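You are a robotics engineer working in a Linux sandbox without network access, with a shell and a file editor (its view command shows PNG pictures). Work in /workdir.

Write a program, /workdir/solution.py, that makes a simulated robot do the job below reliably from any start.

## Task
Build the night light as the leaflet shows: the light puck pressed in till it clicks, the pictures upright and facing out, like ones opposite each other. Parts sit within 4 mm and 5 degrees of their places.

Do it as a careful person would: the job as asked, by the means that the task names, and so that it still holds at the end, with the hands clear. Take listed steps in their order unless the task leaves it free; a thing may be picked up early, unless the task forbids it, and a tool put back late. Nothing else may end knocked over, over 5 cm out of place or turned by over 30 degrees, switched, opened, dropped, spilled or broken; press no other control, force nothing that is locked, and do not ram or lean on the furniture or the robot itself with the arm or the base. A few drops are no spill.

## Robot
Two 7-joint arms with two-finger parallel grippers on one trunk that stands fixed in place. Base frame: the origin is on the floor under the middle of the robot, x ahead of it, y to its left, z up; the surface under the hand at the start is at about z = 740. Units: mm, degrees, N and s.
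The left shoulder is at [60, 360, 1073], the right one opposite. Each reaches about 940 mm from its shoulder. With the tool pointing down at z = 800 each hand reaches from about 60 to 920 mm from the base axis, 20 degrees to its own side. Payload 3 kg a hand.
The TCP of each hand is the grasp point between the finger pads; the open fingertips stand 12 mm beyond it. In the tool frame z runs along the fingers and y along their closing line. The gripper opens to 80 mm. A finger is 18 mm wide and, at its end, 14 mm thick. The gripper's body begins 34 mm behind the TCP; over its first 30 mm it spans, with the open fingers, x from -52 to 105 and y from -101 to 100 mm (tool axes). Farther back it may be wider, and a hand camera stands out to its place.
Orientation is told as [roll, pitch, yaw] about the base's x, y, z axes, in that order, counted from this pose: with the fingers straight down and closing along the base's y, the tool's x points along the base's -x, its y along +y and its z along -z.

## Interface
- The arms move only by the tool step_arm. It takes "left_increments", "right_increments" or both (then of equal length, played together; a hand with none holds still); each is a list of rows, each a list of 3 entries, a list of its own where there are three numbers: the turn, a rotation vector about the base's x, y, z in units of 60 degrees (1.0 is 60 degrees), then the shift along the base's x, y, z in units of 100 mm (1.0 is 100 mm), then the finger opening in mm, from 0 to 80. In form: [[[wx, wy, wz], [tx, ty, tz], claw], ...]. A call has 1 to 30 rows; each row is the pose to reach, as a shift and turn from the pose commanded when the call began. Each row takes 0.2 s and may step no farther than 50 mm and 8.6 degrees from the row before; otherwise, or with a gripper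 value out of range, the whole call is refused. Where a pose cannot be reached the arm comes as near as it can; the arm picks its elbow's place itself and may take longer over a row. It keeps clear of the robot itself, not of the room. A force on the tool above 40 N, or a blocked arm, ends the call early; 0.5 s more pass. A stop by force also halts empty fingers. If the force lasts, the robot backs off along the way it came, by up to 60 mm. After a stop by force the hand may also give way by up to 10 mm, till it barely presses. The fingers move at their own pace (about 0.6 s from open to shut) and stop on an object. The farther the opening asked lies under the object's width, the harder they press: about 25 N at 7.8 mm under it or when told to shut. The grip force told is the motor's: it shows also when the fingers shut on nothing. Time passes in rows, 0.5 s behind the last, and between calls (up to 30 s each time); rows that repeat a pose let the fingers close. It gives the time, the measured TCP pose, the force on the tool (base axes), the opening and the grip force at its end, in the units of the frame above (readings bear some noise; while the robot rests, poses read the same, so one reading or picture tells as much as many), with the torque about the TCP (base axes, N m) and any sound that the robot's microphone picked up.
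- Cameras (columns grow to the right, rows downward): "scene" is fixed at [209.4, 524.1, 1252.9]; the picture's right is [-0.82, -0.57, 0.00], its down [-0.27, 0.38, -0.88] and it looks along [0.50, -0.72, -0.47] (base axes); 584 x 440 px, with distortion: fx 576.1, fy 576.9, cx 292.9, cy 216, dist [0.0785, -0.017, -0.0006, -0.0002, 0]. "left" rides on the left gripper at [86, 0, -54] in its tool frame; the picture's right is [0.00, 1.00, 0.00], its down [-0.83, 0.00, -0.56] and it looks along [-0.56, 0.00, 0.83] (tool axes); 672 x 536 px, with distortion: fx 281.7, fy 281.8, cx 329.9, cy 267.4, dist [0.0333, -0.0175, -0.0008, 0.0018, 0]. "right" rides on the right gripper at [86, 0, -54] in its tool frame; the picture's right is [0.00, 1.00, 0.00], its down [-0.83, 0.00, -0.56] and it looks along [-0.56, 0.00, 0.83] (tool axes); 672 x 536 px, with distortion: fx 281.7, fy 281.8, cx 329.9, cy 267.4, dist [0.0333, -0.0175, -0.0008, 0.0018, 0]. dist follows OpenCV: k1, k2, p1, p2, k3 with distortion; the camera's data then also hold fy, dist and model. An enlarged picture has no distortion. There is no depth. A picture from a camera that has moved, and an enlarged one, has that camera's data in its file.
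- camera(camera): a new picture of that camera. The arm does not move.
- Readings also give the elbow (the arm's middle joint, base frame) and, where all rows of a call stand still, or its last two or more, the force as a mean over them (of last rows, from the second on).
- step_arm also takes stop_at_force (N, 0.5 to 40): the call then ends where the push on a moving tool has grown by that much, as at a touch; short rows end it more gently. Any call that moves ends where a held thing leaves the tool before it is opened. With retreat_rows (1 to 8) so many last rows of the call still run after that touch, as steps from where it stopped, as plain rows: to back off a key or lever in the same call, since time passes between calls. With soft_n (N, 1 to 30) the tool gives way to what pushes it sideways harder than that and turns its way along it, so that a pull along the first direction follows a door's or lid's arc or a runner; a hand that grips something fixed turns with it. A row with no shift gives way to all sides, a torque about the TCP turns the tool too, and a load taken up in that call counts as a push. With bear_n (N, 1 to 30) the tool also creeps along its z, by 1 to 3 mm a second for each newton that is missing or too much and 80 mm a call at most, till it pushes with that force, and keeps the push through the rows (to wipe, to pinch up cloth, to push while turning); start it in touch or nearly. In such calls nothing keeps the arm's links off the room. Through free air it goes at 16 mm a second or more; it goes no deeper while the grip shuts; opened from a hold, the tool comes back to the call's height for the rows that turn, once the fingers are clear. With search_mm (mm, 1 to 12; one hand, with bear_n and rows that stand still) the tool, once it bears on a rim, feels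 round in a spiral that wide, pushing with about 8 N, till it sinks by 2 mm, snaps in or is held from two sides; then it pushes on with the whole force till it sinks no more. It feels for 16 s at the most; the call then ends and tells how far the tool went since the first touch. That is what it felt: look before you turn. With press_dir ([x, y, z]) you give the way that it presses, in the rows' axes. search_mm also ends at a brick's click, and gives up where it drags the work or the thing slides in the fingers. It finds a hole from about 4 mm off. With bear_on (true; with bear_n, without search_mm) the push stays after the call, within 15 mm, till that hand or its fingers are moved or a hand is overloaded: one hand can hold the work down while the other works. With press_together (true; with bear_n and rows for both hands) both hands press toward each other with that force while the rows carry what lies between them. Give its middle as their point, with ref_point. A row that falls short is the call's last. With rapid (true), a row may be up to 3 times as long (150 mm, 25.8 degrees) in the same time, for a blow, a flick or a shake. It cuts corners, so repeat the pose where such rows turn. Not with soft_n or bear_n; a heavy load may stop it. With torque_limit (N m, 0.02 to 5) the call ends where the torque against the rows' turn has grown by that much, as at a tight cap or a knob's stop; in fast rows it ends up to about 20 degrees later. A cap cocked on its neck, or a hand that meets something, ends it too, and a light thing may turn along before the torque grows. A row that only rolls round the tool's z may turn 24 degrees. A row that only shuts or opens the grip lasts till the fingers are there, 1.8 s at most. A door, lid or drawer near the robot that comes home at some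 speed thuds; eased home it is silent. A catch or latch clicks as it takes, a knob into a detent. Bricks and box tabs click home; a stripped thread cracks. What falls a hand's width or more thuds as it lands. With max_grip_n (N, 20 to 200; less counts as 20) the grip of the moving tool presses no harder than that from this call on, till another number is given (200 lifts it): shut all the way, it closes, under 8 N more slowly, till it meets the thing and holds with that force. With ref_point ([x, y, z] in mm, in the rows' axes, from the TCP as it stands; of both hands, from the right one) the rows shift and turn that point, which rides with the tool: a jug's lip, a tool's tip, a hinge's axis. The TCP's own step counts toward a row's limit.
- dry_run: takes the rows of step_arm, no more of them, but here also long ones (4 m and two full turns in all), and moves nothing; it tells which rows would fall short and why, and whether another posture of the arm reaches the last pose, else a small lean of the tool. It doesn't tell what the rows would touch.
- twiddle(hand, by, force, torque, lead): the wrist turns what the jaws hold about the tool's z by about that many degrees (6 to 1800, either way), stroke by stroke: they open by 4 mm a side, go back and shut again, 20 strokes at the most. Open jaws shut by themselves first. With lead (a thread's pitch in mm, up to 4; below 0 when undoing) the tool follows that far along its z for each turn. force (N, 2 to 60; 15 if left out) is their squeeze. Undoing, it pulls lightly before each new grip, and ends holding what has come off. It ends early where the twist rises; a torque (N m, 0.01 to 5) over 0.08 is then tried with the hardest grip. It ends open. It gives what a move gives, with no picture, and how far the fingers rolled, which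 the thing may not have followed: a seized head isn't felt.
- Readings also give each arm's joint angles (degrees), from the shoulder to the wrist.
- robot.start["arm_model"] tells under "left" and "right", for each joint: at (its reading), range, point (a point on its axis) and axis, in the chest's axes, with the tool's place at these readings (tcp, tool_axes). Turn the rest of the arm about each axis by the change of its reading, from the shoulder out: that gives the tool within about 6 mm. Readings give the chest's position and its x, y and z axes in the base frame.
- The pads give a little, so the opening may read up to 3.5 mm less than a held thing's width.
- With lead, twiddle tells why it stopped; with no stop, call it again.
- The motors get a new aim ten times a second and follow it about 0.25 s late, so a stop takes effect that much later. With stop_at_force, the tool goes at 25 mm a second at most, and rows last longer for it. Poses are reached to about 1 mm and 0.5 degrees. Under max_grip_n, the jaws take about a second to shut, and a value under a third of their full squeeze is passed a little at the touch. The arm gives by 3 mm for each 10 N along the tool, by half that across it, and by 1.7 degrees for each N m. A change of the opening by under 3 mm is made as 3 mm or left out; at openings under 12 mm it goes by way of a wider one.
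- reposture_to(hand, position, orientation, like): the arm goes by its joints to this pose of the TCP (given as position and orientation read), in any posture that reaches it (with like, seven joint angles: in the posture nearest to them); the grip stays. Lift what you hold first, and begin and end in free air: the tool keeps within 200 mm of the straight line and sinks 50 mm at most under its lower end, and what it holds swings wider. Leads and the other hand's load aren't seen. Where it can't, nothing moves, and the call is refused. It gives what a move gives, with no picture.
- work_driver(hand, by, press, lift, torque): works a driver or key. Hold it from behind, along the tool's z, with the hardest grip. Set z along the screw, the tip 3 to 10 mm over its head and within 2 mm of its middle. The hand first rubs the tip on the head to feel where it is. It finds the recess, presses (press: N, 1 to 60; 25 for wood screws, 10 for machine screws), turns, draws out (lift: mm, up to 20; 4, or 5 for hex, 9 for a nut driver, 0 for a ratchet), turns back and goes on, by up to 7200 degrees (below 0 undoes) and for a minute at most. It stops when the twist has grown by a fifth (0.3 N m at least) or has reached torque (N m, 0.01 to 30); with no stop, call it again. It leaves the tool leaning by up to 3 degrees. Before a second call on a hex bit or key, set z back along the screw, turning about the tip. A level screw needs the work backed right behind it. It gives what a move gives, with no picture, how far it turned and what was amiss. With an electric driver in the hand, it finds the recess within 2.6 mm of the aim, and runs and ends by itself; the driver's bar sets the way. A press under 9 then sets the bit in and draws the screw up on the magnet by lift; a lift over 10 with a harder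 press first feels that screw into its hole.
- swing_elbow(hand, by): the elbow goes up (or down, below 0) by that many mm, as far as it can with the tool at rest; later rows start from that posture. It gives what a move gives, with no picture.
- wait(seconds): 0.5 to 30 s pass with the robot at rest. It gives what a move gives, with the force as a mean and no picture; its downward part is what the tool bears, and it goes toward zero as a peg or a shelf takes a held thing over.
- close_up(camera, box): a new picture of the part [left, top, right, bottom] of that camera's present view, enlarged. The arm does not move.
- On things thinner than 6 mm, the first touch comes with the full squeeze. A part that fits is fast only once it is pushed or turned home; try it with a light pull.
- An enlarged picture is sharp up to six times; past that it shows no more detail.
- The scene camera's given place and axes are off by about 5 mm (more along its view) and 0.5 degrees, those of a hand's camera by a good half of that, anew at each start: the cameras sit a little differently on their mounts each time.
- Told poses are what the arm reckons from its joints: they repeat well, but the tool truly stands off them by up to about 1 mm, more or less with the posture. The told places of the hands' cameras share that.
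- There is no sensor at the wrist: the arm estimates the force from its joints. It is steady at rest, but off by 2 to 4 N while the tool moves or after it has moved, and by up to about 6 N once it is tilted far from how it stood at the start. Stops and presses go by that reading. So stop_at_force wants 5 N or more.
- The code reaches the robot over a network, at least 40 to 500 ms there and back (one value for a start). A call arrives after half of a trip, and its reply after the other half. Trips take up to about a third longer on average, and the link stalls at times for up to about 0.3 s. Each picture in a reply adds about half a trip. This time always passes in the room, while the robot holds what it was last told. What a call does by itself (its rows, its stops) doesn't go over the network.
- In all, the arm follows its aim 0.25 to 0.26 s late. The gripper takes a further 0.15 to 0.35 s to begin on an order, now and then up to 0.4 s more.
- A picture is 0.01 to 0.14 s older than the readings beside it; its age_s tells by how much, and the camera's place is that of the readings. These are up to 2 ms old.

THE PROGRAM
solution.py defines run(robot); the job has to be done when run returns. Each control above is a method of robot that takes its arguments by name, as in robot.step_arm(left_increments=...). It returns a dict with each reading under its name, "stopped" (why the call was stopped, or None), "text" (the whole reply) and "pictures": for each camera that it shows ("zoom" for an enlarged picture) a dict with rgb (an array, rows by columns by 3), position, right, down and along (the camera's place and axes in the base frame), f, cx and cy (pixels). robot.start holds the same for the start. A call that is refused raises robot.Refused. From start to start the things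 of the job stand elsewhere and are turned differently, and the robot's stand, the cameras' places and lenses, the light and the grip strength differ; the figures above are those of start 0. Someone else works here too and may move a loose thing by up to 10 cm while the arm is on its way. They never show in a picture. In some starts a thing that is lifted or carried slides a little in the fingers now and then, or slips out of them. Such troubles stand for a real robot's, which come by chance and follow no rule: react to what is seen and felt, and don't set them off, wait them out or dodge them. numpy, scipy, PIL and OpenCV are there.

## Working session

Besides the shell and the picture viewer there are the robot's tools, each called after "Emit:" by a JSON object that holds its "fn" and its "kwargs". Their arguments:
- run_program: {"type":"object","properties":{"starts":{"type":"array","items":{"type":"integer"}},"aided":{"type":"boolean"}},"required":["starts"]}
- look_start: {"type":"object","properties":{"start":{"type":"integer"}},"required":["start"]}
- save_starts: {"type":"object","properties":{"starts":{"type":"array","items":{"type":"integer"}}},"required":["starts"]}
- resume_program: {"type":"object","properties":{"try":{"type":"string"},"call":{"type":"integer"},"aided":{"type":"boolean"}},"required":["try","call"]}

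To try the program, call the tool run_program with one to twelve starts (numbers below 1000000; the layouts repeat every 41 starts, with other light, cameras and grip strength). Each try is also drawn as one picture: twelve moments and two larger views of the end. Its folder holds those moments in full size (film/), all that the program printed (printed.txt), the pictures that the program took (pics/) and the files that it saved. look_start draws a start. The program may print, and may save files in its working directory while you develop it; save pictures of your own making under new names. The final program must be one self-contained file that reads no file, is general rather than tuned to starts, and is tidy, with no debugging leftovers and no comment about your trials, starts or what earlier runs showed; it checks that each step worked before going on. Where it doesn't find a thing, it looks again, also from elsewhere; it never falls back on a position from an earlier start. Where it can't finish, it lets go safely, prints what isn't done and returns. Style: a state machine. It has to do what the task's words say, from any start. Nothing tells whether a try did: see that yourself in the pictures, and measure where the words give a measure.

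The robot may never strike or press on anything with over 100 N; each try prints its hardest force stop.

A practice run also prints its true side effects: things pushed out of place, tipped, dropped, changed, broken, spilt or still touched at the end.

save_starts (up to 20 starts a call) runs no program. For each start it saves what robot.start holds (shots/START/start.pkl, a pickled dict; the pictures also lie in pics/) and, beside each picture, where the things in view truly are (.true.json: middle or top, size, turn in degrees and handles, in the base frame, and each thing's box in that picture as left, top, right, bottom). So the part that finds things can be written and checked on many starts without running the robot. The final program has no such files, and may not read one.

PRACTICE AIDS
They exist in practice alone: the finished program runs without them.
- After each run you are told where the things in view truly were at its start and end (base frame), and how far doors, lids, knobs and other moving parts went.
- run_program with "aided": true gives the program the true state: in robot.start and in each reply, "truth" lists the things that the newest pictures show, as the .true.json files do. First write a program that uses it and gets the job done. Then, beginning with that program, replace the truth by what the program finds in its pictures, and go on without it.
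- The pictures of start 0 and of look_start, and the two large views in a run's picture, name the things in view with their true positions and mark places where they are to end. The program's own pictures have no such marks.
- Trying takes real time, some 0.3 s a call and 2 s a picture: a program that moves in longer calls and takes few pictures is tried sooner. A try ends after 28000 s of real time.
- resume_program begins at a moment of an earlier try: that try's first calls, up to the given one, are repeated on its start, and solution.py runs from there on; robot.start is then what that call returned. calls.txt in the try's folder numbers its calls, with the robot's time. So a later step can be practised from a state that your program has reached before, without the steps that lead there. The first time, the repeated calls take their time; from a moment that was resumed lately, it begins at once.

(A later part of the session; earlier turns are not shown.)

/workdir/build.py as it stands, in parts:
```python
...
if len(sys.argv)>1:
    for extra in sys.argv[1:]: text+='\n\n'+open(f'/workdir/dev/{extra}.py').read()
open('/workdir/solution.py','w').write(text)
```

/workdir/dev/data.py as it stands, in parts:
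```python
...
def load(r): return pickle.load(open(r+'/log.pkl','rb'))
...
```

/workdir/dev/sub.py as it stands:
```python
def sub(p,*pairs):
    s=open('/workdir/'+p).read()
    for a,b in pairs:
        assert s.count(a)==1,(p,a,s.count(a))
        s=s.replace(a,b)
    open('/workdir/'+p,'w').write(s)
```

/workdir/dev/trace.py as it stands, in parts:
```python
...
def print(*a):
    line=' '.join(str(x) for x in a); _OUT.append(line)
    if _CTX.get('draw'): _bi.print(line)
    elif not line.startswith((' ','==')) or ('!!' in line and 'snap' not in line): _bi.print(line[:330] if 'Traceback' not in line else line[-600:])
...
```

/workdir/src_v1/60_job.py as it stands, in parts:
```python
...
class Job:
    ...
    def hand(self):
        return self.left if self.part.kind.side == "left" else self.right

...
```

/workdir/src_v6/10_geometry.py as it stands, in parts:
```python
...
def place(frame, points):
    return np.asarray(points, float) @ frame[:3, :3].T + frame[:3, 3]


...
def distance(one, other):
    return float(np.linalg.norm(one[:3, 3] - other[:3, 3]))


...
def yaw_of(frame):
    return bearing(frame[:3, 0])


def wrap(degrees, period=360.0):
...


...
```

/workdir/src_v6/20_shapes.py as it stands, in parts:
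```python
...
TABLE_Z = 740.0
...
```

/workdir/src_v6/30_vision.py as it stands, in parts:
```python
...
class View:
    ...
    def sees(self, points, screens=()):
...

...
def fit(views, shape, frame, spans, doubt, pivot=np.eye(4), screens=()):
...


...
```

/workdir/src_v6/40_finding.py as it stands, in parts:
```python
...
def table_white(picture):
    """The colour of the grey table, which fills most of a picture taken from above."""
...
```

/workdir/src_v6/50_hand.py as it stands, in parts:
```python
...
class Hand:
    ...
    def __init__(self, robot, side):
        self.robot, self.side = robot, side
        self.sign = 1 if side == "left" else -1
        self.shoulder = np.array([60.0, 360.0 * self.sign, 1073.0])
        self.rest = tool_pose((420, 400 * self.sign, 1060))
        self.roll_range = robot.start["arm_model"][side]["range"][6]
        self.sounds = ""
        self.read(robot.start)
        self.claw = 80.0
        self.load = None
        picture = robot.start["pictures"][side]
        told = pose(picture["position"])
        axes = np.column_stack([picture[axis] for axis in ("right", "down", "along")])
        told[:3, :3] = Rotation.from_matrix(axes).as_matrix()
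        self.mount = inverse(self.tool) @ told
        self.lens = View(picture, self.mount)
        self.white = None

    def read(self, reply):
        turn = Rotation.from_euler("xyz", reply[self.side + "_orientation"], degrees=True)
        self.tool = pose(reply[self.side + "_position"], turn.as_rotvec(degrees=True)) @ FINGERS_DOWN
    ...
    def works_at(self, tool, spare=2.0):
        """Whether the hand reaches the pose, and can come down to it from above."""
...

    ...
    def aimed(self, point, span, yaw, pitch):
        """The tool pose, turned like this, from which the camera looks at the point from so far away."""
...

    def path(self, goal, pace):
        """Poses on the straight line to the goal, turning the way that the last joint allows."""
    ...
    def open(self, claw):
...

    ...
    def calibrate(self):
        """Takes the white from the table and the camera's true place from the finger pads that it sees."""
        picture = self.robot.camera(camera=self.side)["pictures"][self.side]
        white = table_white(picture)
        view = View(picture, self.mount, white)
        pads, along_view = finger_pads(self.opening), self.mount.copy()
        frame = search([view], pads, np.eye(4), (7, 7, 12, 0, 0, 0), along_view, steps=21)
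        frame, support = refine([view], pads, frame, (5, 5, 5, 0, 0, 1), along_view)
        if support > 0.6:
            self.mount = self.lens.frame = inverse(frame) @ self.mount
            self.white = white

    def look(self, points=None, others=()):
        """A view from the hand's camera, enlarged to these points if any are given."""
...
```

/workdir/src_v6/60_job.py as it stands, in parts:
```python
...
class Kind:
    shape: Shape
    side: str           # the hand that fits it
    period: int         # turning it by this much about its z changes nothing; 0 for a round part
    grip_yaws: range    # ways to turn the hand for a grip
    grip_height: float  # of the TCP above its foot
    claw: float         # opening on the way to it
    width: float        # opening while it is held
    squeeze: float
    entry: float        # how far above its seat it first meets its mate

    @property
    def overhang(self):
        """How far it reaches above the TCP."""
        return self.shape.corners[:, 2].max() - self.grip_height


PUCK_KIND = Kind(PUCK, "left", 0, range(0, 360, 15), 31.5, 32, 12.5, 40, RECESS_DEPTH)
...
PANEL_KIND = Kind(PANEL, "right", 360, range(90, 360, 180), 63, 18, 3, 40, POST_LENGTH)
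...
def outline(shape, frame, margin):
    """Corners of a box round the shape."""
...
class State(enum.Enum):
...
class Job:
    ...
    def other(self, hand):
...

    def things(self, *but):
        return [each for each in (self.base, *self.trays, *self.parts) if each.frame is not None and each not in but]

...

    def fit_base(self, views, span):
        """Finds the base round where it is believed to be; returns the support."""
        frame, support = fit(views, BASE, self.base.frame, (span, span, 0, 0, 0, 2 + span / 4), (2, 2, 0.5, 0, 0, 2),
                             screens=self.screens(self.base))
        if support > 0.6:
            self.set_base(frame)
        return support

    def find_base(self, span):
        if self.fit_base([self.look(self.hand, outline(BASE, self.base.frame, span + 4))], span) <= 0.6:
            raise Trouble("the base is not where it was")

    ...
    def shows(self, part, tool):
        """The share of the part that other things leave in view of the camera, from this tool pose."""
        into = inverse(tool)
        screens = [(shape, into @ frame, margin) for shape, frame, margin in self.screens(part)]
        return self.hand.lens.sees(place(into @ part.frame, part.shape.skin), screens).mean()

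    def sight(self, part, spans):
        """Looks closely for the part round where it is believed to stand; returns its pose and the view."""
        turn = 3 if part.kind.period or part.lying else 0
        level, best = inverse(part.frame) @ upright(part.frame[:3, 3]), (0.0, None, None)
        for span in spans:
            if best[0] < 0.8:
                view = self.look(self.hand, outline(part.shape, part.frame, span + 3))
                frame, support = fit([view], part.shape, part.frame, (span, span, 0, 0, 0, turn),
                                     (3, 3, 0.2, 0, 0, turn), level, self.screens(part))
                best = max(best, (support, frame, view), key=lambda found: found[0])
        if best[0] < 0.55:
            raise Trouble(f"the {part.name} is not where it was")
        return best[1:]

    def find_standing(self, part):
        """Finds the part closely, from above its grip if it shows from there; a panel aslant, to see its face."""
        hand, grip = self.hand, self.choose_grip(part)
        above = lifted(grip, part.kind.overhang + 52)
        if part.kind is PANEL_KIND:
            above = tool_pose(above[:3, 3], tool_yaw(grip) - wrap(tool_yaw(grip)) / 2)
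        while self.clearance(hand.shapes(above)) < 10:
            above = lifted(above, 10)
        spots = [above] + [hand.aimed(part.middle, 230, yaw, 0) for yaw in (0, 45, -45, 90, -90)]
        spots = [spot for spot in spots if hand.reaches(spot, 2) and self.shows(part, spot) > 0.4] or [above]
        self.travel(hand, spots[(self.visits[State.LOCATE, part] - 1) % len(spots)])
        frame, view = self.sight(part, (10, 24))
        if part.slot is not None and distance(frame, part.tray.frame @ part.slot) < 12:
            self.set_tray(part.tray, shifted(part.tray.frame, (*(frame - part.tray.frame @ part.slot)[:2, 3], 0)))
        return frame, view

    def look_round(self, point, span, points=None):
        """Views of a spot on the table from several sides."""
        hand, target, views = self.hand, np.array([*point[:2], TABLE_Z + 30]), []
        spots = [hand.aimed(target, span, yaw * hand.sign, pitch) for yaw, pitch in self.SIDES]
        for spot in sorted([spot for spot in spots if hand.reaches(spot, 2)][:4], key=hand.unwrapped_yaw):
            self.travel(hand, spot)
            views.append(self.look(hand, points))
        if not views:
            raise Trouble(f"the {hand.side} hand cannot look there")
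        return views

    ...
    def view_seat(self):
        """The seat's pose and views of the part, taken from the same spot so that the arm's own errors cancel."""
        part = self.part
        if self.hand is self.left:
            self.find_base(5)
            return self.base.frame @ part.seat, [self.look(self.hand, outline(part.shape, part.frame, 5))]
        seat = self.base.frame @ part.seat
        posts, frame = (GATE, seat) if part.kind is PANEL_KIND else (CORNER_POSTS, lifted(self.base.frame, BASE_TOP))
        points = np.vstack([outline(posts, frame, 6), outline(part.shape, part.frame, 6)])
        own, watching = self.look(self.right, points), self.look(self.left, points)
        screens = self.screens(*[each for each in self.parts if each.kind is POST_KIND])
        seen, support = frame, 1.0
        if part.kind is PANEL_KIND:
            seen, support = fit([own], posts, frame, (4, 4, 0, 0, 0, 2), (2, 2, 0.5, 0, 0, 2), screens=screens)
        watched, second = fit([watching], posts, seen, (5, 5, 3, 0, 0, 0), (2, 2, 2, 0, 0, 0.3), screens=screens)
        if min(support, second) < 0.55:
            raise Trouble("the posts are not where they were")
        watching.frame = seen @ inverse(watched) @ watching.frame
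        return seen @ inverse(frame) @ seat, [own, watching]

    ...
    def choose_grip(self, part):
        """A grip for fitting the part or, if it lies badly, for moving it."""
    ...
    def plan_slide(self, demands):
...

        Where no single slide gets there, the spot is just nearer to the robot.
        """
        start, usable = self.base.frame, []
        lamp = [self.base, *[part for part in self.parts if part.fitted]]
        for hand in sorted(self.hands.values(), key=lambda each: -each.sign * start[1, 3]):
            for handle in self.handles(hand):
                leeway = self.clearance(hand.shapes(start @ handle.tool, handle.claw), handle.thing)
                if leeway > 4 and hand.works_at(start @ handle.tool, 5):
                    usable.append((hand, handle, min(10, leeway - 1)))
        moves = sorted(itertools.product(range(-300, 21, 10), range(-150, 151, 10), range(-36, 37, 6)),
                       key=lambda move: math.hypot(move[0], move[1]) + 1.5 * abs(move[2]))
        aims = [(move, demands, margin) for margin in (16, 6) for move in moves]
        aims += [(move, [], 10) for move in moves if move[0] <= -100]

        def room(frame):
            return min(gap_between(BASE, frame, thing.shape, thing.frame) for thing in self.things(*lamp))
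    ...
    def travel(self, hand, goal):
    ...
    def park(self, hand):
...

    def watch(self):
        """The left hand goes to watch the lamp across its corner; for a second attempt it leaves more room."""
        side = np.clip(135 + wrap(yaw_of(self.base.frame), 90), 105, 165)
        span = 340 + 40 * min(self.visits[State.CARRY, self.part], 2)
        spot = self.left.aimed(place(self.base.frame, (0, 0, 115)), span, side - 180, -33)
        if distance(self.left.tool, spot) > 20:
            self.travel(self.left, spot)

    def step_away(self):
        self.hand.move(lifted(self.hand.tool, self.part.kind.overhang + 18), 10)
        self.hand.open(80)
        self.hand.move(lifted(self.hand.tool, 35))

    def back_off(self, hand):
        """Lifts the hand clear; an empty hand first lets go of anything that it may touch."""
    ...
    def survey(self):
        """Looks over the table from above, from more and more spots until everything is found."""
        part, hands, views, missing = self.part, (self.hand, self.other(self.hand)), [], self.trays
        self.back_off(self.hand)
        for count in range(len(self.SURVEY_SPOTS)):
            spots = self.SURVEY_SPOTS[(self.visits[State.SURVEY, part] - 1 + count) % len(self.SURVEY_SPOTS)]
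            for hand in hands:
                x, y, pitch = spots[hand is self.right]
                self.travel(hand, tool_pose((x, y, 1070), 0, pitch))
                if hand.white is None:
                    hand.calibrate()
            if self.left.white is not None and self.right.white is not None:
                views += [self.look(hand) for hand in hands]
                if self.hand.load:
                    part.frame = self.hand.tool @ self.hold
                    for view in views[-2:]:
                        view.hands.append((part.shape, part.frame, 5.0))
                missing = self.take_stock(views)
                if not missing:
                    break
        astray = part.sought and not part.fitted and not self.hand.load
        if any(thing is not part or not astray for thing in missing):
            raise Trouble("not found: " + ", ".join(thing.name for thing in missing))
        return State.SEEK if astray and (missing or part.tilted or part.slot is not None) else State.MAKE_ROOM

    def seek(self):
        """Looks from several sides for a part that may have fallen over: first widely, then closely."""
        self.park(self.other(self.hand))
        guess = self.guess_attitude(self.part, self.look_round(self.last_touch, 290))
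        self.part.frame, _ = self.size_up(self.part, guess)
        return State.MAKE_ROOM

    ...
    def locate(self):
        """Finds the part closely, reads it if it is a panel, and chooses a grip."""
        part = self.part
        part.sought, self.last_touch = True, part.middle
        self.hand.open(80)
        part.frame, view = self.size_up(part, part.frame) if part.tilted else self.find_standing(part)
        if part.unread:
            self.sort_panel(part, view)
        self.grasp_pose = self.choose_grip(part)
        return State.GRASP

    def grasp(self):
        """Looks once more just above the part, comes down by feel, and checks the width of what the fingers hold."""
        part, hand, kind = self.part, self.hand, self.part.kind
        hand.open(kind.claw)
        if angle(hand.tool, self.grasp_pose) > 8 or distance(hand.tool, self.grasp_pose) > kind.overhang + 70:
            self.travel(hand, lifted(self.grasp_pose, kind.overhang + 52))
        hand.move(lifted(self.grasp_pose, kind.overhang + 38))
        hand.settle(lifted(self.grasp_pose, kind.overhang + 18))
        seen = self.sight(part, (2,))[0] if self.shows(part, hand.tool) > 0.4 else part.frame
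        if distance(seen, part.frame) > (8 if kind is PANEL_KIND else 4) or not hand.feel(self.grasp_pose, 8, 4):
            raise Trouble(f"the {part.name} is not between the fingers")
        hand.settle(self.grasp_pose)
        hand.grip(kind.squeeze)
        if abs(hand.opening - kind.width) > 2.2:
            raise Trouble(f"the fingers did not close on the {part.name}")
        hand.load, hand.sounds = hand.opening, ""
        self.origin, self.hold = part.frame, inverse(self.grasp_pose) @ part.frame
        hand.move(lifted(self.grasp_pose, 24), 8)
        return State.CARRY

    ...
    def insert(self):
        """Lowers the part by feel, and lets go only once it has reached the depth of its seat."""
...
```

```bash
cd /workdir && cat > /tmp/p.py <<'EOF'
import sys; sys.path.insert(0,'/workdir/dev')
from sub import sub
sub('src/50_hand.py',
('''        self.white = None

    def read''','''        self.white = None
        self.dazzled = False    # its camera is so overexposed that only black things show

    def read'''),
('''        white = table_white(picture)
''','''        self.dazzled = (picture["rgb"].min(axis=2) > 245).mean() > 0.4
        white = 400.0 if self.dazzled else table_white(picture)
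'''))
sub('src/60_job.py',
('''    def things(self, *but):''','''    @property
    def eye(self):
        """The hand that looks at the parts: the working one, unless its camera is dazzled."""
        return self.other(self.hand) if self.hand.dazzled else self.hand

    def things(self, *but):'''),
('''    def fit_base(self, views, span):''','''    def overview(self, hand):
        """A view of the table under the hand; for a dazzled hand, the other one comes over to take it."""
        if not hand.dazzled:
            return self.look(hand)
        eye, point = self.other(hand), (*hand.tool[:2, 3], TABLE_Z)
        before = eye.tool
        self.park(hand)
        self.travel(eye, eye.aimed(point, 450, -70 * eye.sign, 0))
        view = self.look(eye)
        self.travel(eye, before)
        return view

    def fit_base(self, views, span):'''),
('self.fit_base([self.look(self.hand, outline','self.fit_base([self.look(self.eye, outline'),
('return self.hand.lens.sees(','return self.eye.lens.sees('),
('view = self.look(self.hand, outline(part.shape, part.frame, span + 3))','view = self.look(self.eye, outline(part.shape, part.frame, span + 3))'),
('hand, grip = self.hand, self.choose_grip(part)','hand, grip = self.eye, self.choose_grip(part)'),
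('''for yaw in (0, 45, -45, 90, -90)]
''','''for yaw in (0, 45, -45, 90, -90)]
        spots += [hand.aimed(part.middle, 300, yaw * hand.sign, -20) for yaw in (-45, -30, -60)]
'''),
('hand, target, views = self.hand, np.array','hand, target, views = self.eye, np.array'),
('[self.look(self.hand, outline(part.shape, part.frame, 5))]','[self.look(self.eye, outline(part.shape, part.frame, 5))]'),
('@ seat, [own, watching]','@ seat, [watching] if self.right.dazzled else [own, watching]'),
('''                if leeway > 4 and hand.works_at(start @ handle.tool, 5):''','''                if leeway > 4 and hand.works_at(start @ handle.tool, 5) and not hand.dazzled:'''),
('''    def watch(self):
        """The left hand goes to watch the lamp across its corner; for a second attempt it leaves more room."""
        side = np.clip(135 + wrap(yaw_of(self.base.frame), 90), 105, 165)
        span = 340 + 40 * min(self.visits[State.CARRY, self.part], 2)
        spot = self.left.aimed(place(self.base.frame, (0, 0, 115)), span, side - 180, -33)
        if distance(self.left.tool, spot) > 20:
            self.travel(self.left, spot)
''','''    def stand_by(self):
        """The idle hand goes to watch the lamp across its corner, farther off for a second attempt, or it rests."""
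        idle = self.other(self.hand)
        side = np.clip(135 + wrap(idle.sign * yaw_of(self.base.frame), 90), 105, 165)
        span = 340 + 40 * min(self.visits[State.CARRY, self.part], 2)
        spot = idle.aimed(place(self.base.frame, (0, 0, 115)), span, idle.sign * (side - 180), -33)
        if self.hand is self.left and not self.left.dazzled:
            self.park(idle)
        elif distance(idle.tool, spot) > 20:
            self.travel(idle, spot)
'''),
('''        if self.hand is self.left:
            self.park(self.right)
        else:
            self.watch()
''','''        self.stand_by()
'''),
('views += [self.look(hand) for hand in hands]','views += [self.overview(hand) for hand in hands]'),
('''        self.park(self.other(self.hand))
        guess''','''        self.park(self.other(self.eye))
        guess'''),
('''        self.hand.open(80)
        part.frame, view = self.size_up''','''        self.hand.open(80)
        if self.hand.dazzled:
            self.park(self.hand)
        part.frame, view = self.size_up'''),
('''        self.grasp_pose = self.choose_grip(part)
''','''        self.grasp_pose = self.choose_grip(part)
        self.stand_by()
'''),
('if self.shows(part, hand.tool) > 0.4 else part.frame','if not hand.dazzled and self.shows(part, hand.tool) > 0.4 else part.frame'),
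)
EOF
python3 /tmp/p.py && python3 build.py trace && awk 'length>120' src/*.py
```

```text
(no output)
```

Emit:
{"fn": "run_program", "kwargs": {"starts": [105], "aided": true}}

```text
start 105: the program ran to its end; ended at 738 s after 479 calls; force stops 0; side effects: none; picture: runs/043_start105/film.png
truly, at the start (base frame, mm): lamp base middle [689.0, -2.0, 750.0], turned -176.0 degrees; yellow diffuser middle [647.0, 201.0, 772.0], turned 9.0 degrees; lamp post middle [686.0, 246.0, 794.0], turned -90.0 degrees; lamp post middle [686.0, 202.0, 794.0], turned -90.0 degrees; lamp post middle [686.0, 158.0, 794.0], turned -90.0 degrees; lamp post middle [686.0, 114.0, 794.0], turned -90.0 degrees; whale panel middle [720.0, -241.0, 785.0], turned -101.0 degrees; jellyfish panel middle [675.0, -233.0, 785.0], turned -101.0 degrees; jellyfish panel middle [585.0, -215.0, 785.0], turned -101.0 degrees; whale panel middle [630.0, -224.0, 785.0], turned -101.0 degrees; lamp roof middle [630.0, -344.0, 768.0], turned -101.0 degrees; light puck middle [591.0, 220.0, 761.0], turned -90.0 degrees; beige lamp tray middle [631.0, 180.0, 749.0], turned -90.0 degrees; green lamp tray middle [640.0, -293.0, 751.0], turned -101.0 degrees; night light leaflet middle [936.0, -27.0, 873.0], turned -82.0 degrees
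truly, at the end (base frame, mm): lamp base middle [679.0, -13.0, 750.0], turned -163.0 degrees; yellow diffuser middle [679.0, -14.0, 800.0], turned 176.0 degrees; lamp post middle [625.0, 17.0, 796.0], turned -73.0 degrees; lamp post middle [650.0, -68.0, 796.0], turned 17.0 degrees; lamp post middle [709.0, 42.0, 796.0], turned 16.0 degrees; lamp post middle [734.0, -43.0, 796.0], turned 16.0 degrees; whale panel middle [667.0, 30.0, 801.0], turned -163.0 degrees; jellyfish panel middle [637.0, -26.0, 801.0], turned -73.0 degrees; jellyfish panel middle [722.0, 0.0, 801.0], turned 107.0 degrees; whale panel middle [692.0, -54.0, 801.0], turned 16.0 degrees; lamp roof middle [679.0, -13.0, 863.0], turned -163.0 degrees; light puck middle [679.0, -13.0, 771.0], turned -90.0 degrees; green lamp tray middle [632.0, -292.0, 751.0], turned -100.0 degrees; beige lamp tray middle [631.0, 180.0, 749.0], turned -90.0 degrees
ALIGN: the posts are not where they were
ALIGN: the posts are not where they were
ALIGN: the posts are not where they were
CARRY: the right hand was stopped on its way
The night light is built.
```

```bash
cd /workdir && python3 dev/judge.py runs/043_start105 | grep -v 'leaflet\|spool\|coil\|hub\|lamp base\|parts tray'; awk '/== locate panel/{f=1} f' runs/043_start105/trace.txt | grep -v shows | grep '^==\|fit\|!!\|short\|^[A-Z]' | cut -c1-190 | head -130
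```

```text
## 043_start105 OK (14 seen) ['55:snap'] calls 479 t 738.1 {'align': 14, 'carry': 15, 'grasp': 12, 'locate': 12, 'make_room': 7, 'next_part': 16, 'put_back': 1, 'seek': 1, 'survey': 6, 'withdraw': 1}
      [295] green lamp tray [637, -293, 751] yaw -101 tilt 0
      [296] whale panel [716, -240, 785] yaw -100 tilt 1
      [303] jellyfish panel [653, -230, 1050] yaw -180 tilt 15
      [334] jellyfish panel [554, -360, 1049] yaw 180 tilt 10
      [343] lamp roof [627, -344, 768] yaw -101 tilt 0
      [346] jellyfish panel [672, -231, 785] yaw -100 tilt 2
== locate panel [212] cpu 20
    fit[215] PANEL at [ 584.69 -215.55  744.52] yaw -10.8 lean [0. 0.] moved [ 0.96 -4.45  0.52] [0.   0.   1.19] support 1.00
== grasp panel [217] cpu 20
== carry panel [228] cpu 20
== align panel [232] cpu 20
    fit[234] GATE at [721.18   0.04 760.03] yaw -163.7 lean [-0.  0.] moved [-0.72 -0.04  0.16] [-0.    0.   -0.42] support 0.93
    fit[234] GATE at [723.22   0.06 759.5 ] yaw -163.5 lean [0. 0.] moved [ 2.04  0.02 -0.53] [ 0.   -0.    0.25] support 0.95
    fit[234] PANEL at [720.63   0.09 883.86] yaw -164.2 lean [0.22 0.16] moved [-0.33  0.18  0.66] [ 0.21 -0.15 -0.62] support 0.97
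    fit[234] PANEL at [720.63   0.09 883.86] yaw -164.2 lean [0.22 0.16] moved [-0.24  0.18 15.66] [ 0.21 -0.15 -0.62] support 0.97
    fit[237] GATE at [721.54   0.02 760.12] yaw -163.5 lean [-0.  0.] moved [-0.36 -0.06  0.26] [ 0.    0.   -0.23] support 0.86
    fit[237] GATE at [722.66   0.31 759.86] yaw -163.3 lean [0. 0.] moved [ 1.12  0.3  -0.26] [ 0.   -0.    0.19] support 0.95
    fit[237] PANEL at [722.1   -0.11 849.96] yaw -163.5 lean [ 0.05 -0.26] moved [ 0.37 -0.1  -0.1 ] [-0.17 -0.43  0.18] support 0.94
    fit[237] PANEL at [722.09  -0.11 849.96] yaw -163.5 lean [ 0.05 -0.27] moved [ 0.45 -0.1  14.9 ] [-0.17 -0.43  0.18] support 0.94
== insert panel [238] cpu 21
   short 0.4
== check panel [242] cpu 22
    fit[246] BASE at [680.33 -12.14 740.12] yaw 16.7 lean [-0.  0.] moved [0.57 0.44 0.25] [-0.   -0.    0.03] support 0.98
    fit[248] GATE at [721.76  -0.06 760.76] yaw -163.5 lean [-0.  0.] moved [-0.71 -0.59  0.65] [ 0.    0.   -0.27] support 0.76
    fit[248] GATE at [722.28   0.58 760.15] yaw -163.3 lean [0. 0.] moved [ 0.52  0.64 -0.61] [ 0.   -0.    0.24] support 0.94
    fit[248] PANEL at [722.36   0.12 761.03] yaw -163.2 lean [ 0.35 -0.6 ] moved [0.6  0.17 0.26] [ 0.35 -0.6   0.3 ] support 0.94
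    fit[248] PANEL at [723.15   0.35 760.32] yaw -163.2 lean [ 0.28 -0.27] moved [ 1.39  0.41 -6.45] [ 0.27 -0.28  0.32] support 0.94
== next_part panel [248] cpu 22
== locate panel [248] cpu 22
    fit[251] PANEL at [ 629.23 -223.7   744.67] yaw -10.9 lean [0. 0.] moved [-0.46  1.42  0.67] [0.   0.   1.13] support 1.00
== grasp panel [252] cpu 23
== carry panel [260] cpu 23
== align panel [263] cpu 23
    fit[265] GATE at [693.52 -54.71 760.33] yaw 106.2 lean [-0.  0.] moved [ 0.52 -0.43  0.21] [ 0.   -0.   -0.53] support 0.67
    fit[265] GATE at [691.93 -55.91 760.12] yaw 106.9 lean [-0.  0.] moved [-1.59 -1.21 -0.21] [-0.    0.    0.72] support 0.94
    fit[265] PANEL at [694.44 -53.51 883.11] yaw 106.7 lean [-0.55 -0.15] moved [1.39 0.25 0.11] [-0.04 -0.11 -0.06] support 0.90
    fit[265] PANEL at [694.43 -53.51 883.11] yaw 106.7 lean [-0.55 -0.15] moved [ 1.37  0.38 15.11] [-0.04 -0.1  -0.06] support 0.89
    fit[268] GATE at [692.63 -54.93 760.23] yaw 106.2 lean [-0.  0.] moved [-0.37 -0.66  0.11] [ 0.   -0.   -0.52] support 0.73
    fit[268] GATE at [691.94 -55.84 760.17] yaw 106.9 lean [-0.  0.] moved [-0.69 -0.91 -0.07] [-0.   0.   0.7] support 0.93
    fit[268] PANEL at [692.98 -55.42 849.97] yaw 106.2 lean [-0.19 -0.42] moved [-0.58 -0.39 -0.14] [-0.27 -0.25 -0.06] support 0.85
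    fit[268] PANEL at [692.98 -55.42 849.98] yaw 106.2 lean [-0.2  -0.43] moved [-0.61 -0.42 14.86] [-0.28 -0.25 -0.06] support 0.85
== insert panel [269] cpu 24
   short 0.4
== check panel [273] cpu 24
    fit[277] BASE at [678.95 -13.45 740.33] yaw 16.7 lean [-0.  0.] moved [-1.39 -1.31  0.21] [-0.   -0.   -0.01] support 0.97
    fit[279] GATE at [692.56 -55.03 759.51] yaw 106.1 lean [0. 0.] moved [ 0.95  0.56 -0.82] [ 0.    0.   -0.67] support 0.78
    fit[279] GATE at [691.44 -55.42 760.52] yaw 106.8 lean [0. 0.] moved [-1.12 -0.39  1.  ] [-0.    0.    0.72] support 0.93
    fit[279] PANEL at [692.54 -54.94 759.68] yaw 105.9 lean [-0.37 -0.23] moved [-0.03  0.09  0.16] [-0.37 -0.23 -0.14] support 0.97
    fit[279] PANEL at [692.86 -56.07 759.04] yaw 105.9 lean [-0.38 -0.23] moved [ 0.3  -1.04 -6.47] [-0.37 -0.23 -0.14] support 0.97
== next_part panel [279] cpu 25
== locate panel [279] cpu 25
    fit[283] PANEL at [ 671.95 -229.95  743.65] yaw -10.5 lean [ 0. -0.] moved [-2.27  3.31 -0.35] [ 0.   -0.    1.53] support 0.87
== grasp panel [284] cpu 25
== carry panel [296] cpu 25
== align panel [299] cpu 25
    fit[301] GATE at [638.03 -25.7  760.25] yaw 16.3 lean [-0.  0.] moved [ 1.22  0.41 -0.08] [ 0.   -0.   -0.47] support 0.52
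    fit[301] GATE at [638.32 -26.83 760.03] yaw 16.6 lean [-0.  0.] moved [ 0.29 -1.13 -0.22] [-0.    0.    0.31] support 0.96
ALIGN: the posts are not where they were
== survey panel [301] cpu 25
    fit[310] BASE at [678.97 -12.68 739.88] yaw 16.7 lean [-0.  0.] moved [ 0.03  0.77 -0.46] [-0.  0. -0.] support 0.87
    fit[310] BASE at [679.05 -12.66 739.92] yaw 16.7 lean [-0.  0.] moved [ 4.05 -5.16 -0.08] [-0.    0.   -0.33] support 0.82
    fit[310] ROOF at [ 627.98 -342.39  744.11] yaw -10.3 lean [ 0. -0.] moved [ 0.48 -7.39  0.11] [ 0.   -0.    2.68] support 0.88
== make_room panel [310] cpu 32
== next_part panel [310] cpu 32
== carry panel [313] cpu 32
== align panel [315] cpu 32
    fit[317] GATE at [638.74 -29.42 760.3 ] yaw 16.3 lean [-0.  0.] moved [ 1.93 -3.3  -0.03] [-0.   -0.   -0.43] support 0.52
    fit[317] GATE at [638.91 -25.23 759.28] yaw 16.6 lean [-0.  0.] moved [ 0.17  4.19 -1.03] [ 0.   -0.    0.31] support 0.97
ALIGN: the posts are not where they were
== survey panel [317] cpu 32
    fit[325] BASE at [679.82 -11.89 742.91] yaw 16.8 lean [-0.  0.] moved [0.88 1.56 2.58] [0.   0.   0.09] support 0.95
    fit[325] BASE at [679.89 -12.1  742.45] yaw 16.8 lean [0. 0.] moved [ 4.89 -7.1   2.45] [0.   0.   1.84] support 0.88
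    fit[325] ROOF at [ 627.79 -344.4   744.03] yaw -10.5 lean [-0.  0.] moved [  2.79 -11.9    0.03] [-0.    0.    2.46] support 0.97
== make_room panel [325] cpu 37
== next_part panel [325] cpu 37
== carry panel [328] cpu 37
== align panel [330] cpu 37
    fit[332] GATE at [639.02 -29.86 760.63] yaw 16.4 lean [-0.  0.] moved [ 2.21 -3.75  0.3 ] [-0.   -0.   -0.35] support 0.50
    fit[332] GATE at [638.19 -26.16 759.52] yaw 16.5 lean [-0.  0.] moved [-0.84  3.71 -1.11] [-0.    0.    0.16] support 0.96
ALIGN: the posts are not where they were
== survey panel [332] cpu 38
    fit[340] BASE at [678.13 -12.18 742.63] yaw 16.8 lean [-0.  0.] moved [-0.81  1.27  2.29] [0.   0.   0.05] support 0.80
    fit[340] BASE at [676.21 -10.25 740.7 ] yaw 14.2 lean [0. 0.] moved [  8.71 -12.75   0.7 ] [0.   0.   1.17] support 0.63
    fit[340] ROOF at [ 627.58 -342.36  744.16] yaw -10.7 lean [-0.  0.] moved [ 5.08 -4.86  0.16] [-0.    0.    2.35] support 0.93
== make_room panel [340] cpu 43
== put_back panel [340] cpu 43
== survey panel [344] cpu 43
    fit[354] BASE at [679.04 -12.84 741.88] yaw 16.8 lean [-0.  0.] moved [0.09 0.61 1.55] [ 0.   -0.    0.09] support 0.79
    fit[354] BASE at [679.19 -13.04 741.41] yaw 16.9 lean [ 0. -0.] moved [ 4.19 -3.04  1.41] [ 0.   -0.   -0.09] support 0.80
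    fit[354] PANEL at [642.62 -27.52 760.39] yaw 13.3 lean [-0.  0.] moved [ 5.81 -1.41  0.05] [-0.   -0.   -3.45] support 0.35
    fit[354] PANEL at [ 673.25 -232.24  744.04] yaw -11.1 lean [-0.  0.] moved [ 4.13 -0.74  0.04] [-0.    0.   -1.12] support 0.93
    fit[354] ROOF at [ 627.42 -342.48  744.01] yaw -10.7 lean [ 0. -0.] moved [-0.08 -7.48  0.01] [ 0.   -0.    0.31] support 0.89
== seek panel [354] cpu 48
    fit[360] PANEL at [ 671.27 -231.17  744.45] yaw -10.9 lean [-0.21  1.55] moved [-1.98  1.07  0.4 ] [-0.21  1.55  0.18] support 0.96
    fit[360] PANEL at [ 660.95 -231.05  821.78] yaw -168.0 lean [157.98  29.68] moved [ 0.05 -2.6   0.16] [-0.05  5.09  1.44] support 0.58
    fit[360] PANEL at [ 672.03 -197.8   774.33] yaw 11.2 lean [73.01 -3.5 ] moved [-4.04 -0.06  0.61] [-1.99  1.69  1.08] support 0.61
    fit[360] PANEL at [ 838.92 -192.75  878.71] yaw -91.5 lean [  -4.7  -179.54] moved [-3.1   5.2   5.17] [1.01 0.67 2.83] support 0.25
    fit[366] PANEL at [ 670.62 -230.63  744.85] yaw -10.6 lean [0.23 1.69] moved [-0.65  0.53  0.4 ] [0.45 0.14 0.37] support 0.82
    fit[366] PANEL at [ 677.16 -227.76  743.41] yaw 78.4 lean [-0.05  2.05] moved [ 5.89  3.41 -1.04] [ 0.14  0.5  -0.67] support 0.26
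    fit[366] PANEL at [ 670.62 -230.63  744.85] yaw 169.4 lean [0.23 1.69] moved [-0.65  0.53  0.4 ] [0.45 0.14 0.37] support 0.82
    fit[366] PANEL at [ 677.16 -227.76  743.41] yaw -101.6 lean [-0.05  2.05] moved [ 5.89  3.41 -1.04] [ 0.14  0.5  -0.67] support 0.26
    fit[366] PANEL at [ 673.07 -230.97  827.81] yaw -10.6 lean [176.85 -32.98] moved [-0.44 -0.1   0.4 ] [0.45 0.14 0.37] support 0.82
    fit[366] PANEL at [ 680.12 -227.69  826.35] yaw -101.6 lean [ -35.78 -174.37] moved [ 6.61  3.18 -1.06] [ 0.14  0.5  -0.67] support 0.26
    fit[366] PANEL at [ 673.07 -230.97  827.81] yaw 169.4 lean [176.85 -32.98] moved [-0.44 -0.1   0.4 ] [0.45 0.14 0.37] support 0.82
    fit[366] PANEL at [ 680.17 -227.7   826.34] yaw 78.4 lean [ -35.8  -174.33] moved [ 6.66  3.16 -1.07] [ 0.13  0.54 -0.67] support 0.26
== make_room panel [366] cpu 62
== next_part panel [366] cpu 63
== locate panel [367] cpu 63
    fit[369] PANEL at [ 670.36 -229.41  744.91] yaw -10.5 lean [0.23 1.69] moved [-0.26  1.22  0.06] [ 0.  -0.   0.1] support 0.95
== grasp panel [370] cpu 63
== carry panel [378] cpu 63
== align panel [381] cpu 63
    fit[383] GATE at [638.12 -26.04 760.16] yaw 16.2 lean [-0.  0.] moved [ 1.31  0.07 -0.17] [-0.   -0.   -0.54] support 0.56
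    fit[383] GATE at [638.31 -25.45 759.01] yaw 16.6 lean [-0.  0.] moved [ 0.2   0.6  -1.15] [-0.    0.    0.42] support 0.95
    fit[383] PANEL at [637.78 -27.52 882.24] yaw 16.3 lean [-0.93 -0.16] moved [ 1.12 -1.77 -0.36] [-0.71 -0.21 -0.55] support 0.89
    fit[383] PANEL at [637.77 -27.51 882.24] yaw 16.3 lean [-0.93 -0.16] moved [ 1.12 -1.71 14.64] [-0.71 -0.21 -0.54] support 0.89
    fit[386] GATE at [638.14 -25.79 760.12] yaw 16.1 lean [-0.  0.] moved [ 1.33  0.33 -0.22] [-0.   -0.   -0.59] support 0.66
    fit[386] GATE at [638.46 -25.57 758.99] yaw 16.6 lean [-0.  0.] moved [ 0.33  0.22 -1.13] [-0.    0.    0.42] support 0.94
    fit[386] PANEL at [638.46 -25.69 850.08] yaw 16.2 lean [ 0.18 -0.03] moved [-0.11  0.11 -0.33] [ 0.1   0.04 -0.1 ] support 0.93
    fit[386] PANEL at [638.46 -25.68 850.08] yaw 16.2 lean [ 0.18 -0.03] moved [-0.08 -0.1  14.67] [ 0.1   0.04 -0.1 ] support 0.93
== insert panel [388] cpu 64
   short 0.3
== check panel [392] cpu 64
    fit[396] BASE at [679.69 -12.36 739.5 ] yaw 17.0 lean [-0.  0.] moved [ 0.75  1.09 -0.83] [-0.    0.    0.23] support 0.99
    fit[398] GATE at [638.73 -26.22 759.76] yaw 16.3 lean [-0.  0.] moved [ 1.12 -1.02  0.26] [-0.   -0.   -0.65] support 0.76
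    fit[398] GATE at [638.58 -25.84 759.02] yaw 16.8 lean [-0.  0.] moved [-0.15  0.38 -0.74] [-0.    0.    0.48] support 0.95
    fit[398] PANEL at [638.43 -26.31 760.11] yaw 16.4 lean [ 0.01 -0.3 ] moved [-0.3  -0.09  0.35] [ 0.01 -0.3   0.12] support 0.99
    fit[398] PANEL at [638.19 -26.38 760.39] yaw 16.4 lean [ 0.03 -0.38] moved [-0.54 -0.16 -5.37] [ 0.03 -0.38  0.12] support 0.99
== next_part panel [398] cpu 65
== locate panel [399] cpu 65
    fit[402] PANEL at [ 712.31 -236.97  743.62] yaw -10.0 lean [ 0. -0.] moved [-3.34  0.43 -0.38] [ 0.   -0.    0.02] support 0.87
== grasp panel [403] cpu 65
== carry panel [412] cpu 65
CARRY: the right hand was stopped on its way
== survey panel [415] cpu 65
    fit[423] BASE at [679.   -12.89 740.73] yaw 16.8 lean [-0.  0.] moved [-0.7  -0.53  1.23] [ 0.   -0.   -0.11] support 0.84
```

View /workdir/runs/043_start105/film.png

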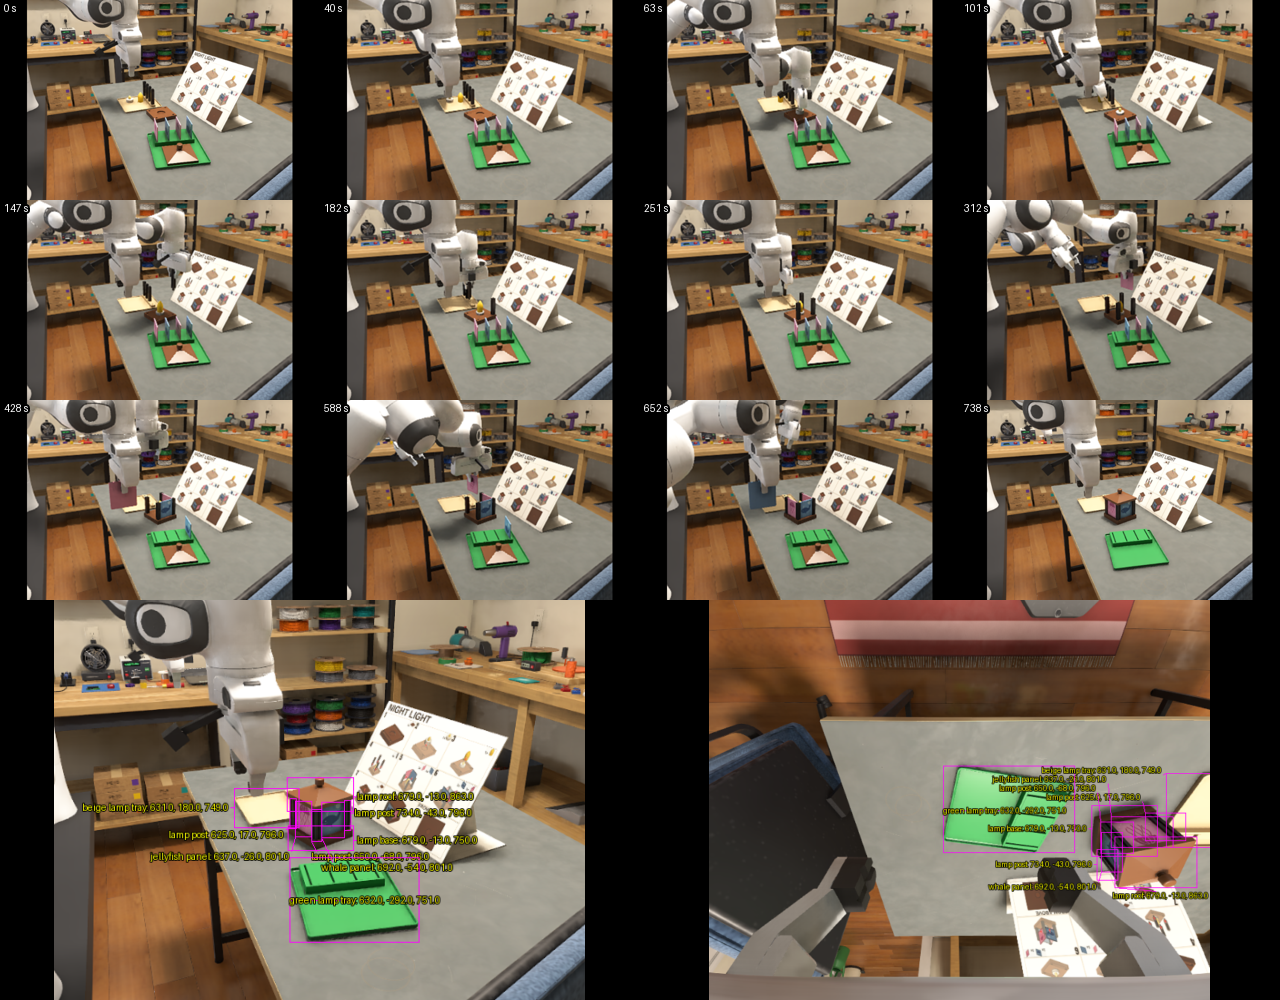

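```bash
cd /workdir && awk '/== locate panel \[399\]/{f=1} /== survey panel \[415\]/{f=0} f' runs/043_start105/trace.txt | cut -c1-260; python3 - <<'EOF'
import pickle
st,log=pickle.load(open('/workdir/runs/043_start105/log.pkl','rb'))
print(log[413][2]['text'][:600])
EOF
awk '/== locate panel \[279\]/{f=1} /== align panel \[299\]/{f=0} f' runs/043_start105/trace.txt | cut -c1-200 | grep -v shows;  awk '/== locate roof/{f=1} f' runs/043_start105/trace.txt | grep '^==\|fit\|!!\|short\|^[A-Z]' | cut -c1-190
```

```text
== locate panel [399] cpu 65
    [400] r [ 419.2 -398.7 1059.4] [ 0.2 -0.5  0. ] F [ 0.4 -0.3  0.3] o 79.6 0.1    q [ 51 -52 -50 150 -39  74  27]
    shows panel 0.64
    shows panel 0.64
    shows panel 0.64
    [401] l [ 614.8 -136.3  936.4] [ -0.1 -19.7 -45.2] F [-1.2  1.6  3. ] o 80.1 0.1    q [ 28  36  16  96 -14  31   5]
    fit[402] PANEL at [ 712.31 -236.97  743.62] yaw -10.0 lean [ 0. -0.] moved [-3.34  0.43 -0.38] [ 0.   -0.    0.02] support 0.87
    [403] l [494.7  86.2 983.6] [  0.2 -33.4 -28.1] F [0.1 1.9 1.6] o 80.1 0.0    q [ 21  -4   6 152 -28  -1  28]
== grasp panel [403] cpu 65
    [404] r [ 419.  -399.7 1060.3] [ 0.1 -0.4  0.1] F [-0.1 -1.8  0. ] o 18.3 0.0    q [ 50 -52 -50 150 -39  74  27]
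    [405] r [ 712.7 -236.9  878.7] [ 0.   0.2 79.9] F [ 1.  -1.1  0.7] o 18.3 0.1    q [ 141  -57 -117   97  -57   64  -38]
    [406] r [ 712.1 -237.6  864. ] [ 0.   0.2 79.9] F [ 1.4 -0.6  0. ] o 18.3 0.2    q [ 141  -58 -118   97  -58   63  -38]
    [407] r [ 711.9 -235.8  845.2] [-0.1 -0.3 80.4] F [ 0.9 -1.1  0. ] o 18.3 0.1    q [ 142  -60 -119   97  -59   61  -38]
    [408] r [ 712.3 -237.4  844.1] [ 0.   0.2 79.9] F [ 0.8 -1.4 -0.1] o 18.3 0.0    q [ 142  -60 -119   96  -59   62  -37]
    [409] r [ 713.  -237.7  806.9] [ 0.   0.2 79.9] F [ 0.  -1.5  0. ] o 18.3 0.0 {'stop_at_force': 8}   q [ 143  -63 -122   96  -62   59  -37]
    [410] r [ 712.3 -236.5  807. ] [-0.1 -0.3 79.9] F [ 0.9 -2.   0.2] o 18.3 0.1    q [ 143  -63 -122   96  -62   59  -37]
    [411] r [ 712.2 -236.5  807. ] [-0.1 -0.4 79.9] F [ 0.7 -1.5  0.5] o 3.1 33.2 {'max_grip_n': 40}   q [ 143  -63 -122   96  -62   59  -37]
    [412] r [ 712.5 -237.   830.6] [ 0.2 -0.1 80.2] F [ 0.3 -1.6 -0.4] o 3.1 33.4    q [ 142  -61 -120   96  -60   61  -38]
== carry panel [412] cpu 65
    [413] r [ 711.5 -237.2  945.3] [ 0.2 -0.1 80.2] F [ 1.  -1.7  0.3] o 3.1 33.1    q [ 138  -53 -112   96  -52   69  -41]
    [414] r [669.9  13.6 945.1] [-0.1  0.1 20.9] F [ 0.1  0.4 -0.1] o 3.1 32.8    q [164 -81 -89  79 -82  93  42]
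    [415] r [670.3  12.9 945.4] [-0.1  0.1 20.5] F [ 0.  -0.7 -0.2] o 3.1 33.2    q [164 -81 -89  79 -82  93  42]
CARRY: the right hand was stopped on its way
clock: 637.7
left_position: [495.3, 85.6, 983.6]
left_orientation: [0.2, -33.3, -27.7]
left_force: [0.3, 0.9, 1.1]
left_torque: [-0.09, 0.11, 0.07]
left_opening: 80.1
left_grasp_force: 0.0
left_joint angles: [20.0, -4.2, 7.3, 151.6, -30.0, -0.8, 30.0]
left_elbow: [110.9, 330.1, 1394.0]
right_position: [669.9, 13.6, 945.1]
right_orientation: [-0.1, 0.1, 20.9]
right_force: [0.1, 0.4, -0.1]
right_torque: [0.05, 0.05, 0.03]
right_opening: 3.1
right_grasp_force: 32.8
right_joint angles: [163.8, -81.2, -89.1, 78.8, -81.5, 92.8, 42.0]
right_elbow: [383.0, -368.0, 1123.0]
right hand out of reach, appr
== locate panel [279] cpu 25
    [280] r [ 489.9 -309.9 1018.3] [-0.3  0.  50.7] F [-0.6 -0.8  0.3] o 80.1 0.0    q [ 31 -17 -24 144  -9  52 -37]
    [281] r [ 420.5 -399.9 1059.8] [ 0.2 -0.1  0.2] F [ 0.  -0.5  0.1] o 80.1 0.1    q [ 14 -34 -19 152 -12  62   3]
    [282] l [ 574.5 -132.6  935.5] [  0.1 -20.  -44.9] F [0.3 1.  1.6] o 80.1 0.1    q [ 22  32  24 104 -23  28  14]
    fit[283] PANEL at [ 671.95 -229.95  743.65] yaw -10.5 lean [ 0. -0.] moved [-2.27  3.31 -0.35] [ 0.   -0.    1.53] support 0.87
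    [284] l [494.3  85.  985.5] [ -0.2 -32.9 -28. ] F [-1.3  0.8  1.7] o 80.1 0.1    q [ 12  -5  19 153 -11  -1  14]
== grasp panel [284] cpu 25
    [285] r [ 420.5 -400.2 1060. ] [0.1 0.  0.4] F [ 0.5 -0.6  0.2] o 18.3 0.1    q [ 14 -34 -19 152 -12  62   3]
    [286] r [ 673.  -229.8  880.4] [-0.2  0.  79.5] F [ 0.8 -1.3  0.2] o 18.3 0.0    q [ 26  28 -15 110  10  43 -74]
    [287] r [ 672.7 -230.   864.5] [-0.2  0.  79.5] F [ 0.5 -1.7  0.8] o 18.3 0.0    q [ 25  30 -14 110  10  41 -74]
    [288] r [ 671.3 -230.2  846. ] [ 0.2 -0.1 79.4] F [-0.2 -1.2  0.5] o 18.3 0.1    q [ 25  32 -13 110  11  39 -75]
    [289] r [ 671.7 -230.   843.5] [ 0.3 -0.1 79.5] F [-0.7 -1.  -0.5] o 18.3 0.1    q [ 25  32 -13 110  11  39 -75]
    [290] r [ 673.  -229.5  844.7] [-0.2  0.  79.5] F [-0.6 -1.4  0. ] o 18.3 0.1    q [ 25  32 -13 110  11  39 -75]
    [291] r [ 671.5 -230.   844.8] [-0.2  0.  79.5] F [-0.7 -1.  -0.1] o 18.3 0.0    q [ 25  32 -13 110  11  39 -75]
    [292] r [ 671.9 -229.7  806.9] [-0.2  0.  79.5] F [ 0.2 -0.8  1.6] o 18.3 0.1 {'stop_at_force': 8}   q [ 24  36 -12 110  12  35 -75]
    [293] r [ 672.  -229.6  806.9] [ 0.4  0.4 79.5] F [ 0.8 -0.5  1.5] o 18.3 0.1    q [ 24  36 -12 109  12  36 -75]
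    [294] r [ 671.9 -229.6  806.8] [-0.2  0.  79.5] F [ 0.9 -0.9  1.3] o 18.3 0.1    q [ 24  36 -12 110  12  35 -75]
    [295] r [ 672.3 -230.2  806.8] [-0.3  0.  79.4] F [ 2.6 -1.3  1.1] o 3.1 32.5 {'max_grip_n': 40}   q [ 24  36 -12 110  12  35 -75]
    [296] r [ 671.6 -229.9  830.3] [ 0.2 -0.1 79.9] F [-1.3 -0.3  0.1] o 3.1 32.4    q [ 24  34 -12 110  11  38 -75]
== carry panel [296] cpu 25
    [297] r [ 671.3 -230.2  946. ] [ 0.2  0.  79.9] F [-0.1 -0.6  0.5] o 3.1 33.8    q [ 26  22 -16 109   8  50 -73]
    [298] r [636.9 -26.3 947.3] [ -0.2  -0.4 106.6] F [-0.4 -1.3  0.5] o 3.1 32.8    q [ 34  28  -5  99   3  54 -79]
    [299] r [637.  -25.5 946. ] [  0.1   0.5 106.6] F [-0.6 -1.5  0.4] o 3.1 32.7    q [ 36  28  -7  98   4  54 -79]
== locate roof [446] cpu 72
    fit[449] ROOF at [ 623.85 -342.48  744.06] yaw -9.8 lean [0. 0.] moved [ 0.18 -0.72 -0.09] [0.   0.   0.36] support 0.97
== grasp roof [450] cpu 72
== carry roof [459] cpu 72
== align roof [462] cpu 72
    fit[464] CORNER_POSTS at [679.36 -12.4  760.  ] yaw 16.7 lean [-0.  0.] moved [0.18 0.14 0.16] [-0.    0.    0.02] support 0.94
    fit[464] ROOF at [679.18 -12.82 865.88] yaw -73.9 lean [-0.11 -0.14] moved [ 0.12 -0.12 -1.12] [-0.23 -0.08 -0.05] support 0.93
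    fit[464] ROOF at [679.17 -12.82 865.89] yaw -73.9 lean [-0.11 -0.14] moved [ 0.11 -0.13  5.89] [-0.23 -0.07 -0.05] support 0.93
    fit[467] CORNER_POSTS at [679.36 -12.45 760.  ] yaw 16.7 lean [-0.  0.] moved [0.18 0.09 0.16] [-0.    0.    0.02] support 0.96
    fit[467] ROOF at [678.95 -13.07 850.27] yaw -73.3 lean [-0.1 -0.2] moved [ 0.2  -0.23  0.79] [-0.09 -0.08 -0.1 ] support 0.95
    fit[467] ROOF at [678.95 -13.07 850.27] yaw -73.3 lean [-0.1 -0.2] moved [ 0.2  -0.26  7.79] [-0.09 -0.09 -0.1 ] support 0.95
== insert roof [468] cpu 73
   short 0.0
== check roof [471] cpu 73
    fit[475] BASE at [679.53 -12.54 740.12] yaw 16.7 lean [-0.  0.] moved [0.35 0.01 0.28] [-0.    0.    0.04] support 0.98
    fit[477] CORNER_POSTS at [679.48 -12.37 760.07] yaw 16.7 lean [-0.  0.] moved [-0.05  0.17 -0.05] [-0.    0.   -0.08] support 0.98
    fit[477] ROOF at [678.98 -12.53 838.15] yaw 16.7 lean [-0.06 -0.  ] moved [-0.55  0.01  0.03] [-0.06 -0.    0.01] support 0.95
    fit[477] ROOF at [678.96 -12.51 838.16] yaw 16.7 lean [-0.06 -0.  ] moved [-0.58  0.02 -5.96] [-0.06 -0.    0.01] support 0.95
== next_part roof [477] cpu 74
== withdraw roof [477] cpu 74
The night light is built.
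```

```bash
cd /workdir && cat > /tmp/p.py <<'EOF'
import sys; sys.path.insert(0,'/workdir/dev')
from sub import sub
sub('src/60_job.py',
('''        own, watching = self.look(self.right, points), self.look(self.left, points)
''','''        own = [] if self.right.dazzled else [self.look(self.right, points)]
        watching = self.look(self.left, points)
'''),
('''        if part.kind is PANEL_KIND:
            seen, support = fit([own], posts''','''        if own and part.kind is PANEL_KIND:
            seen, support = fit(own, posts'''),
('@ seat, [watching] if self.right.dazzled else [own, watching]','@ seat, [*own, watching]'),
)
sub('src/50_hand.py',('its camera is so overexposed that only black things show','its camera is too overexposed to show the parts'))
EOF
python3 /tmp/p.py
for s in left right; do cat > dev/dazzle_$s.py <<EOF
# ---- development only: overexposes one camera ----
class _Daz:
    def __init__(s,robot): s._r=robot; s.start=robot.start; s.Refused=robot.Refused
    def __getattr__(s,name):
        def call(**kw):
            r=getattr(s._r,name)(**kw)
            if kw.get('camera')=='$s':
                for p in r['pictures'].values(): p['rgb']=np.clip(p['rgb']*4.0,0,255).astype(np.uint8)
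            return r
        return call
_run2=run
def run(robot): _run2(_Daz(robot))
EOF
done; python3 build.py trace dazzle_right
```

```text
(no output)
```

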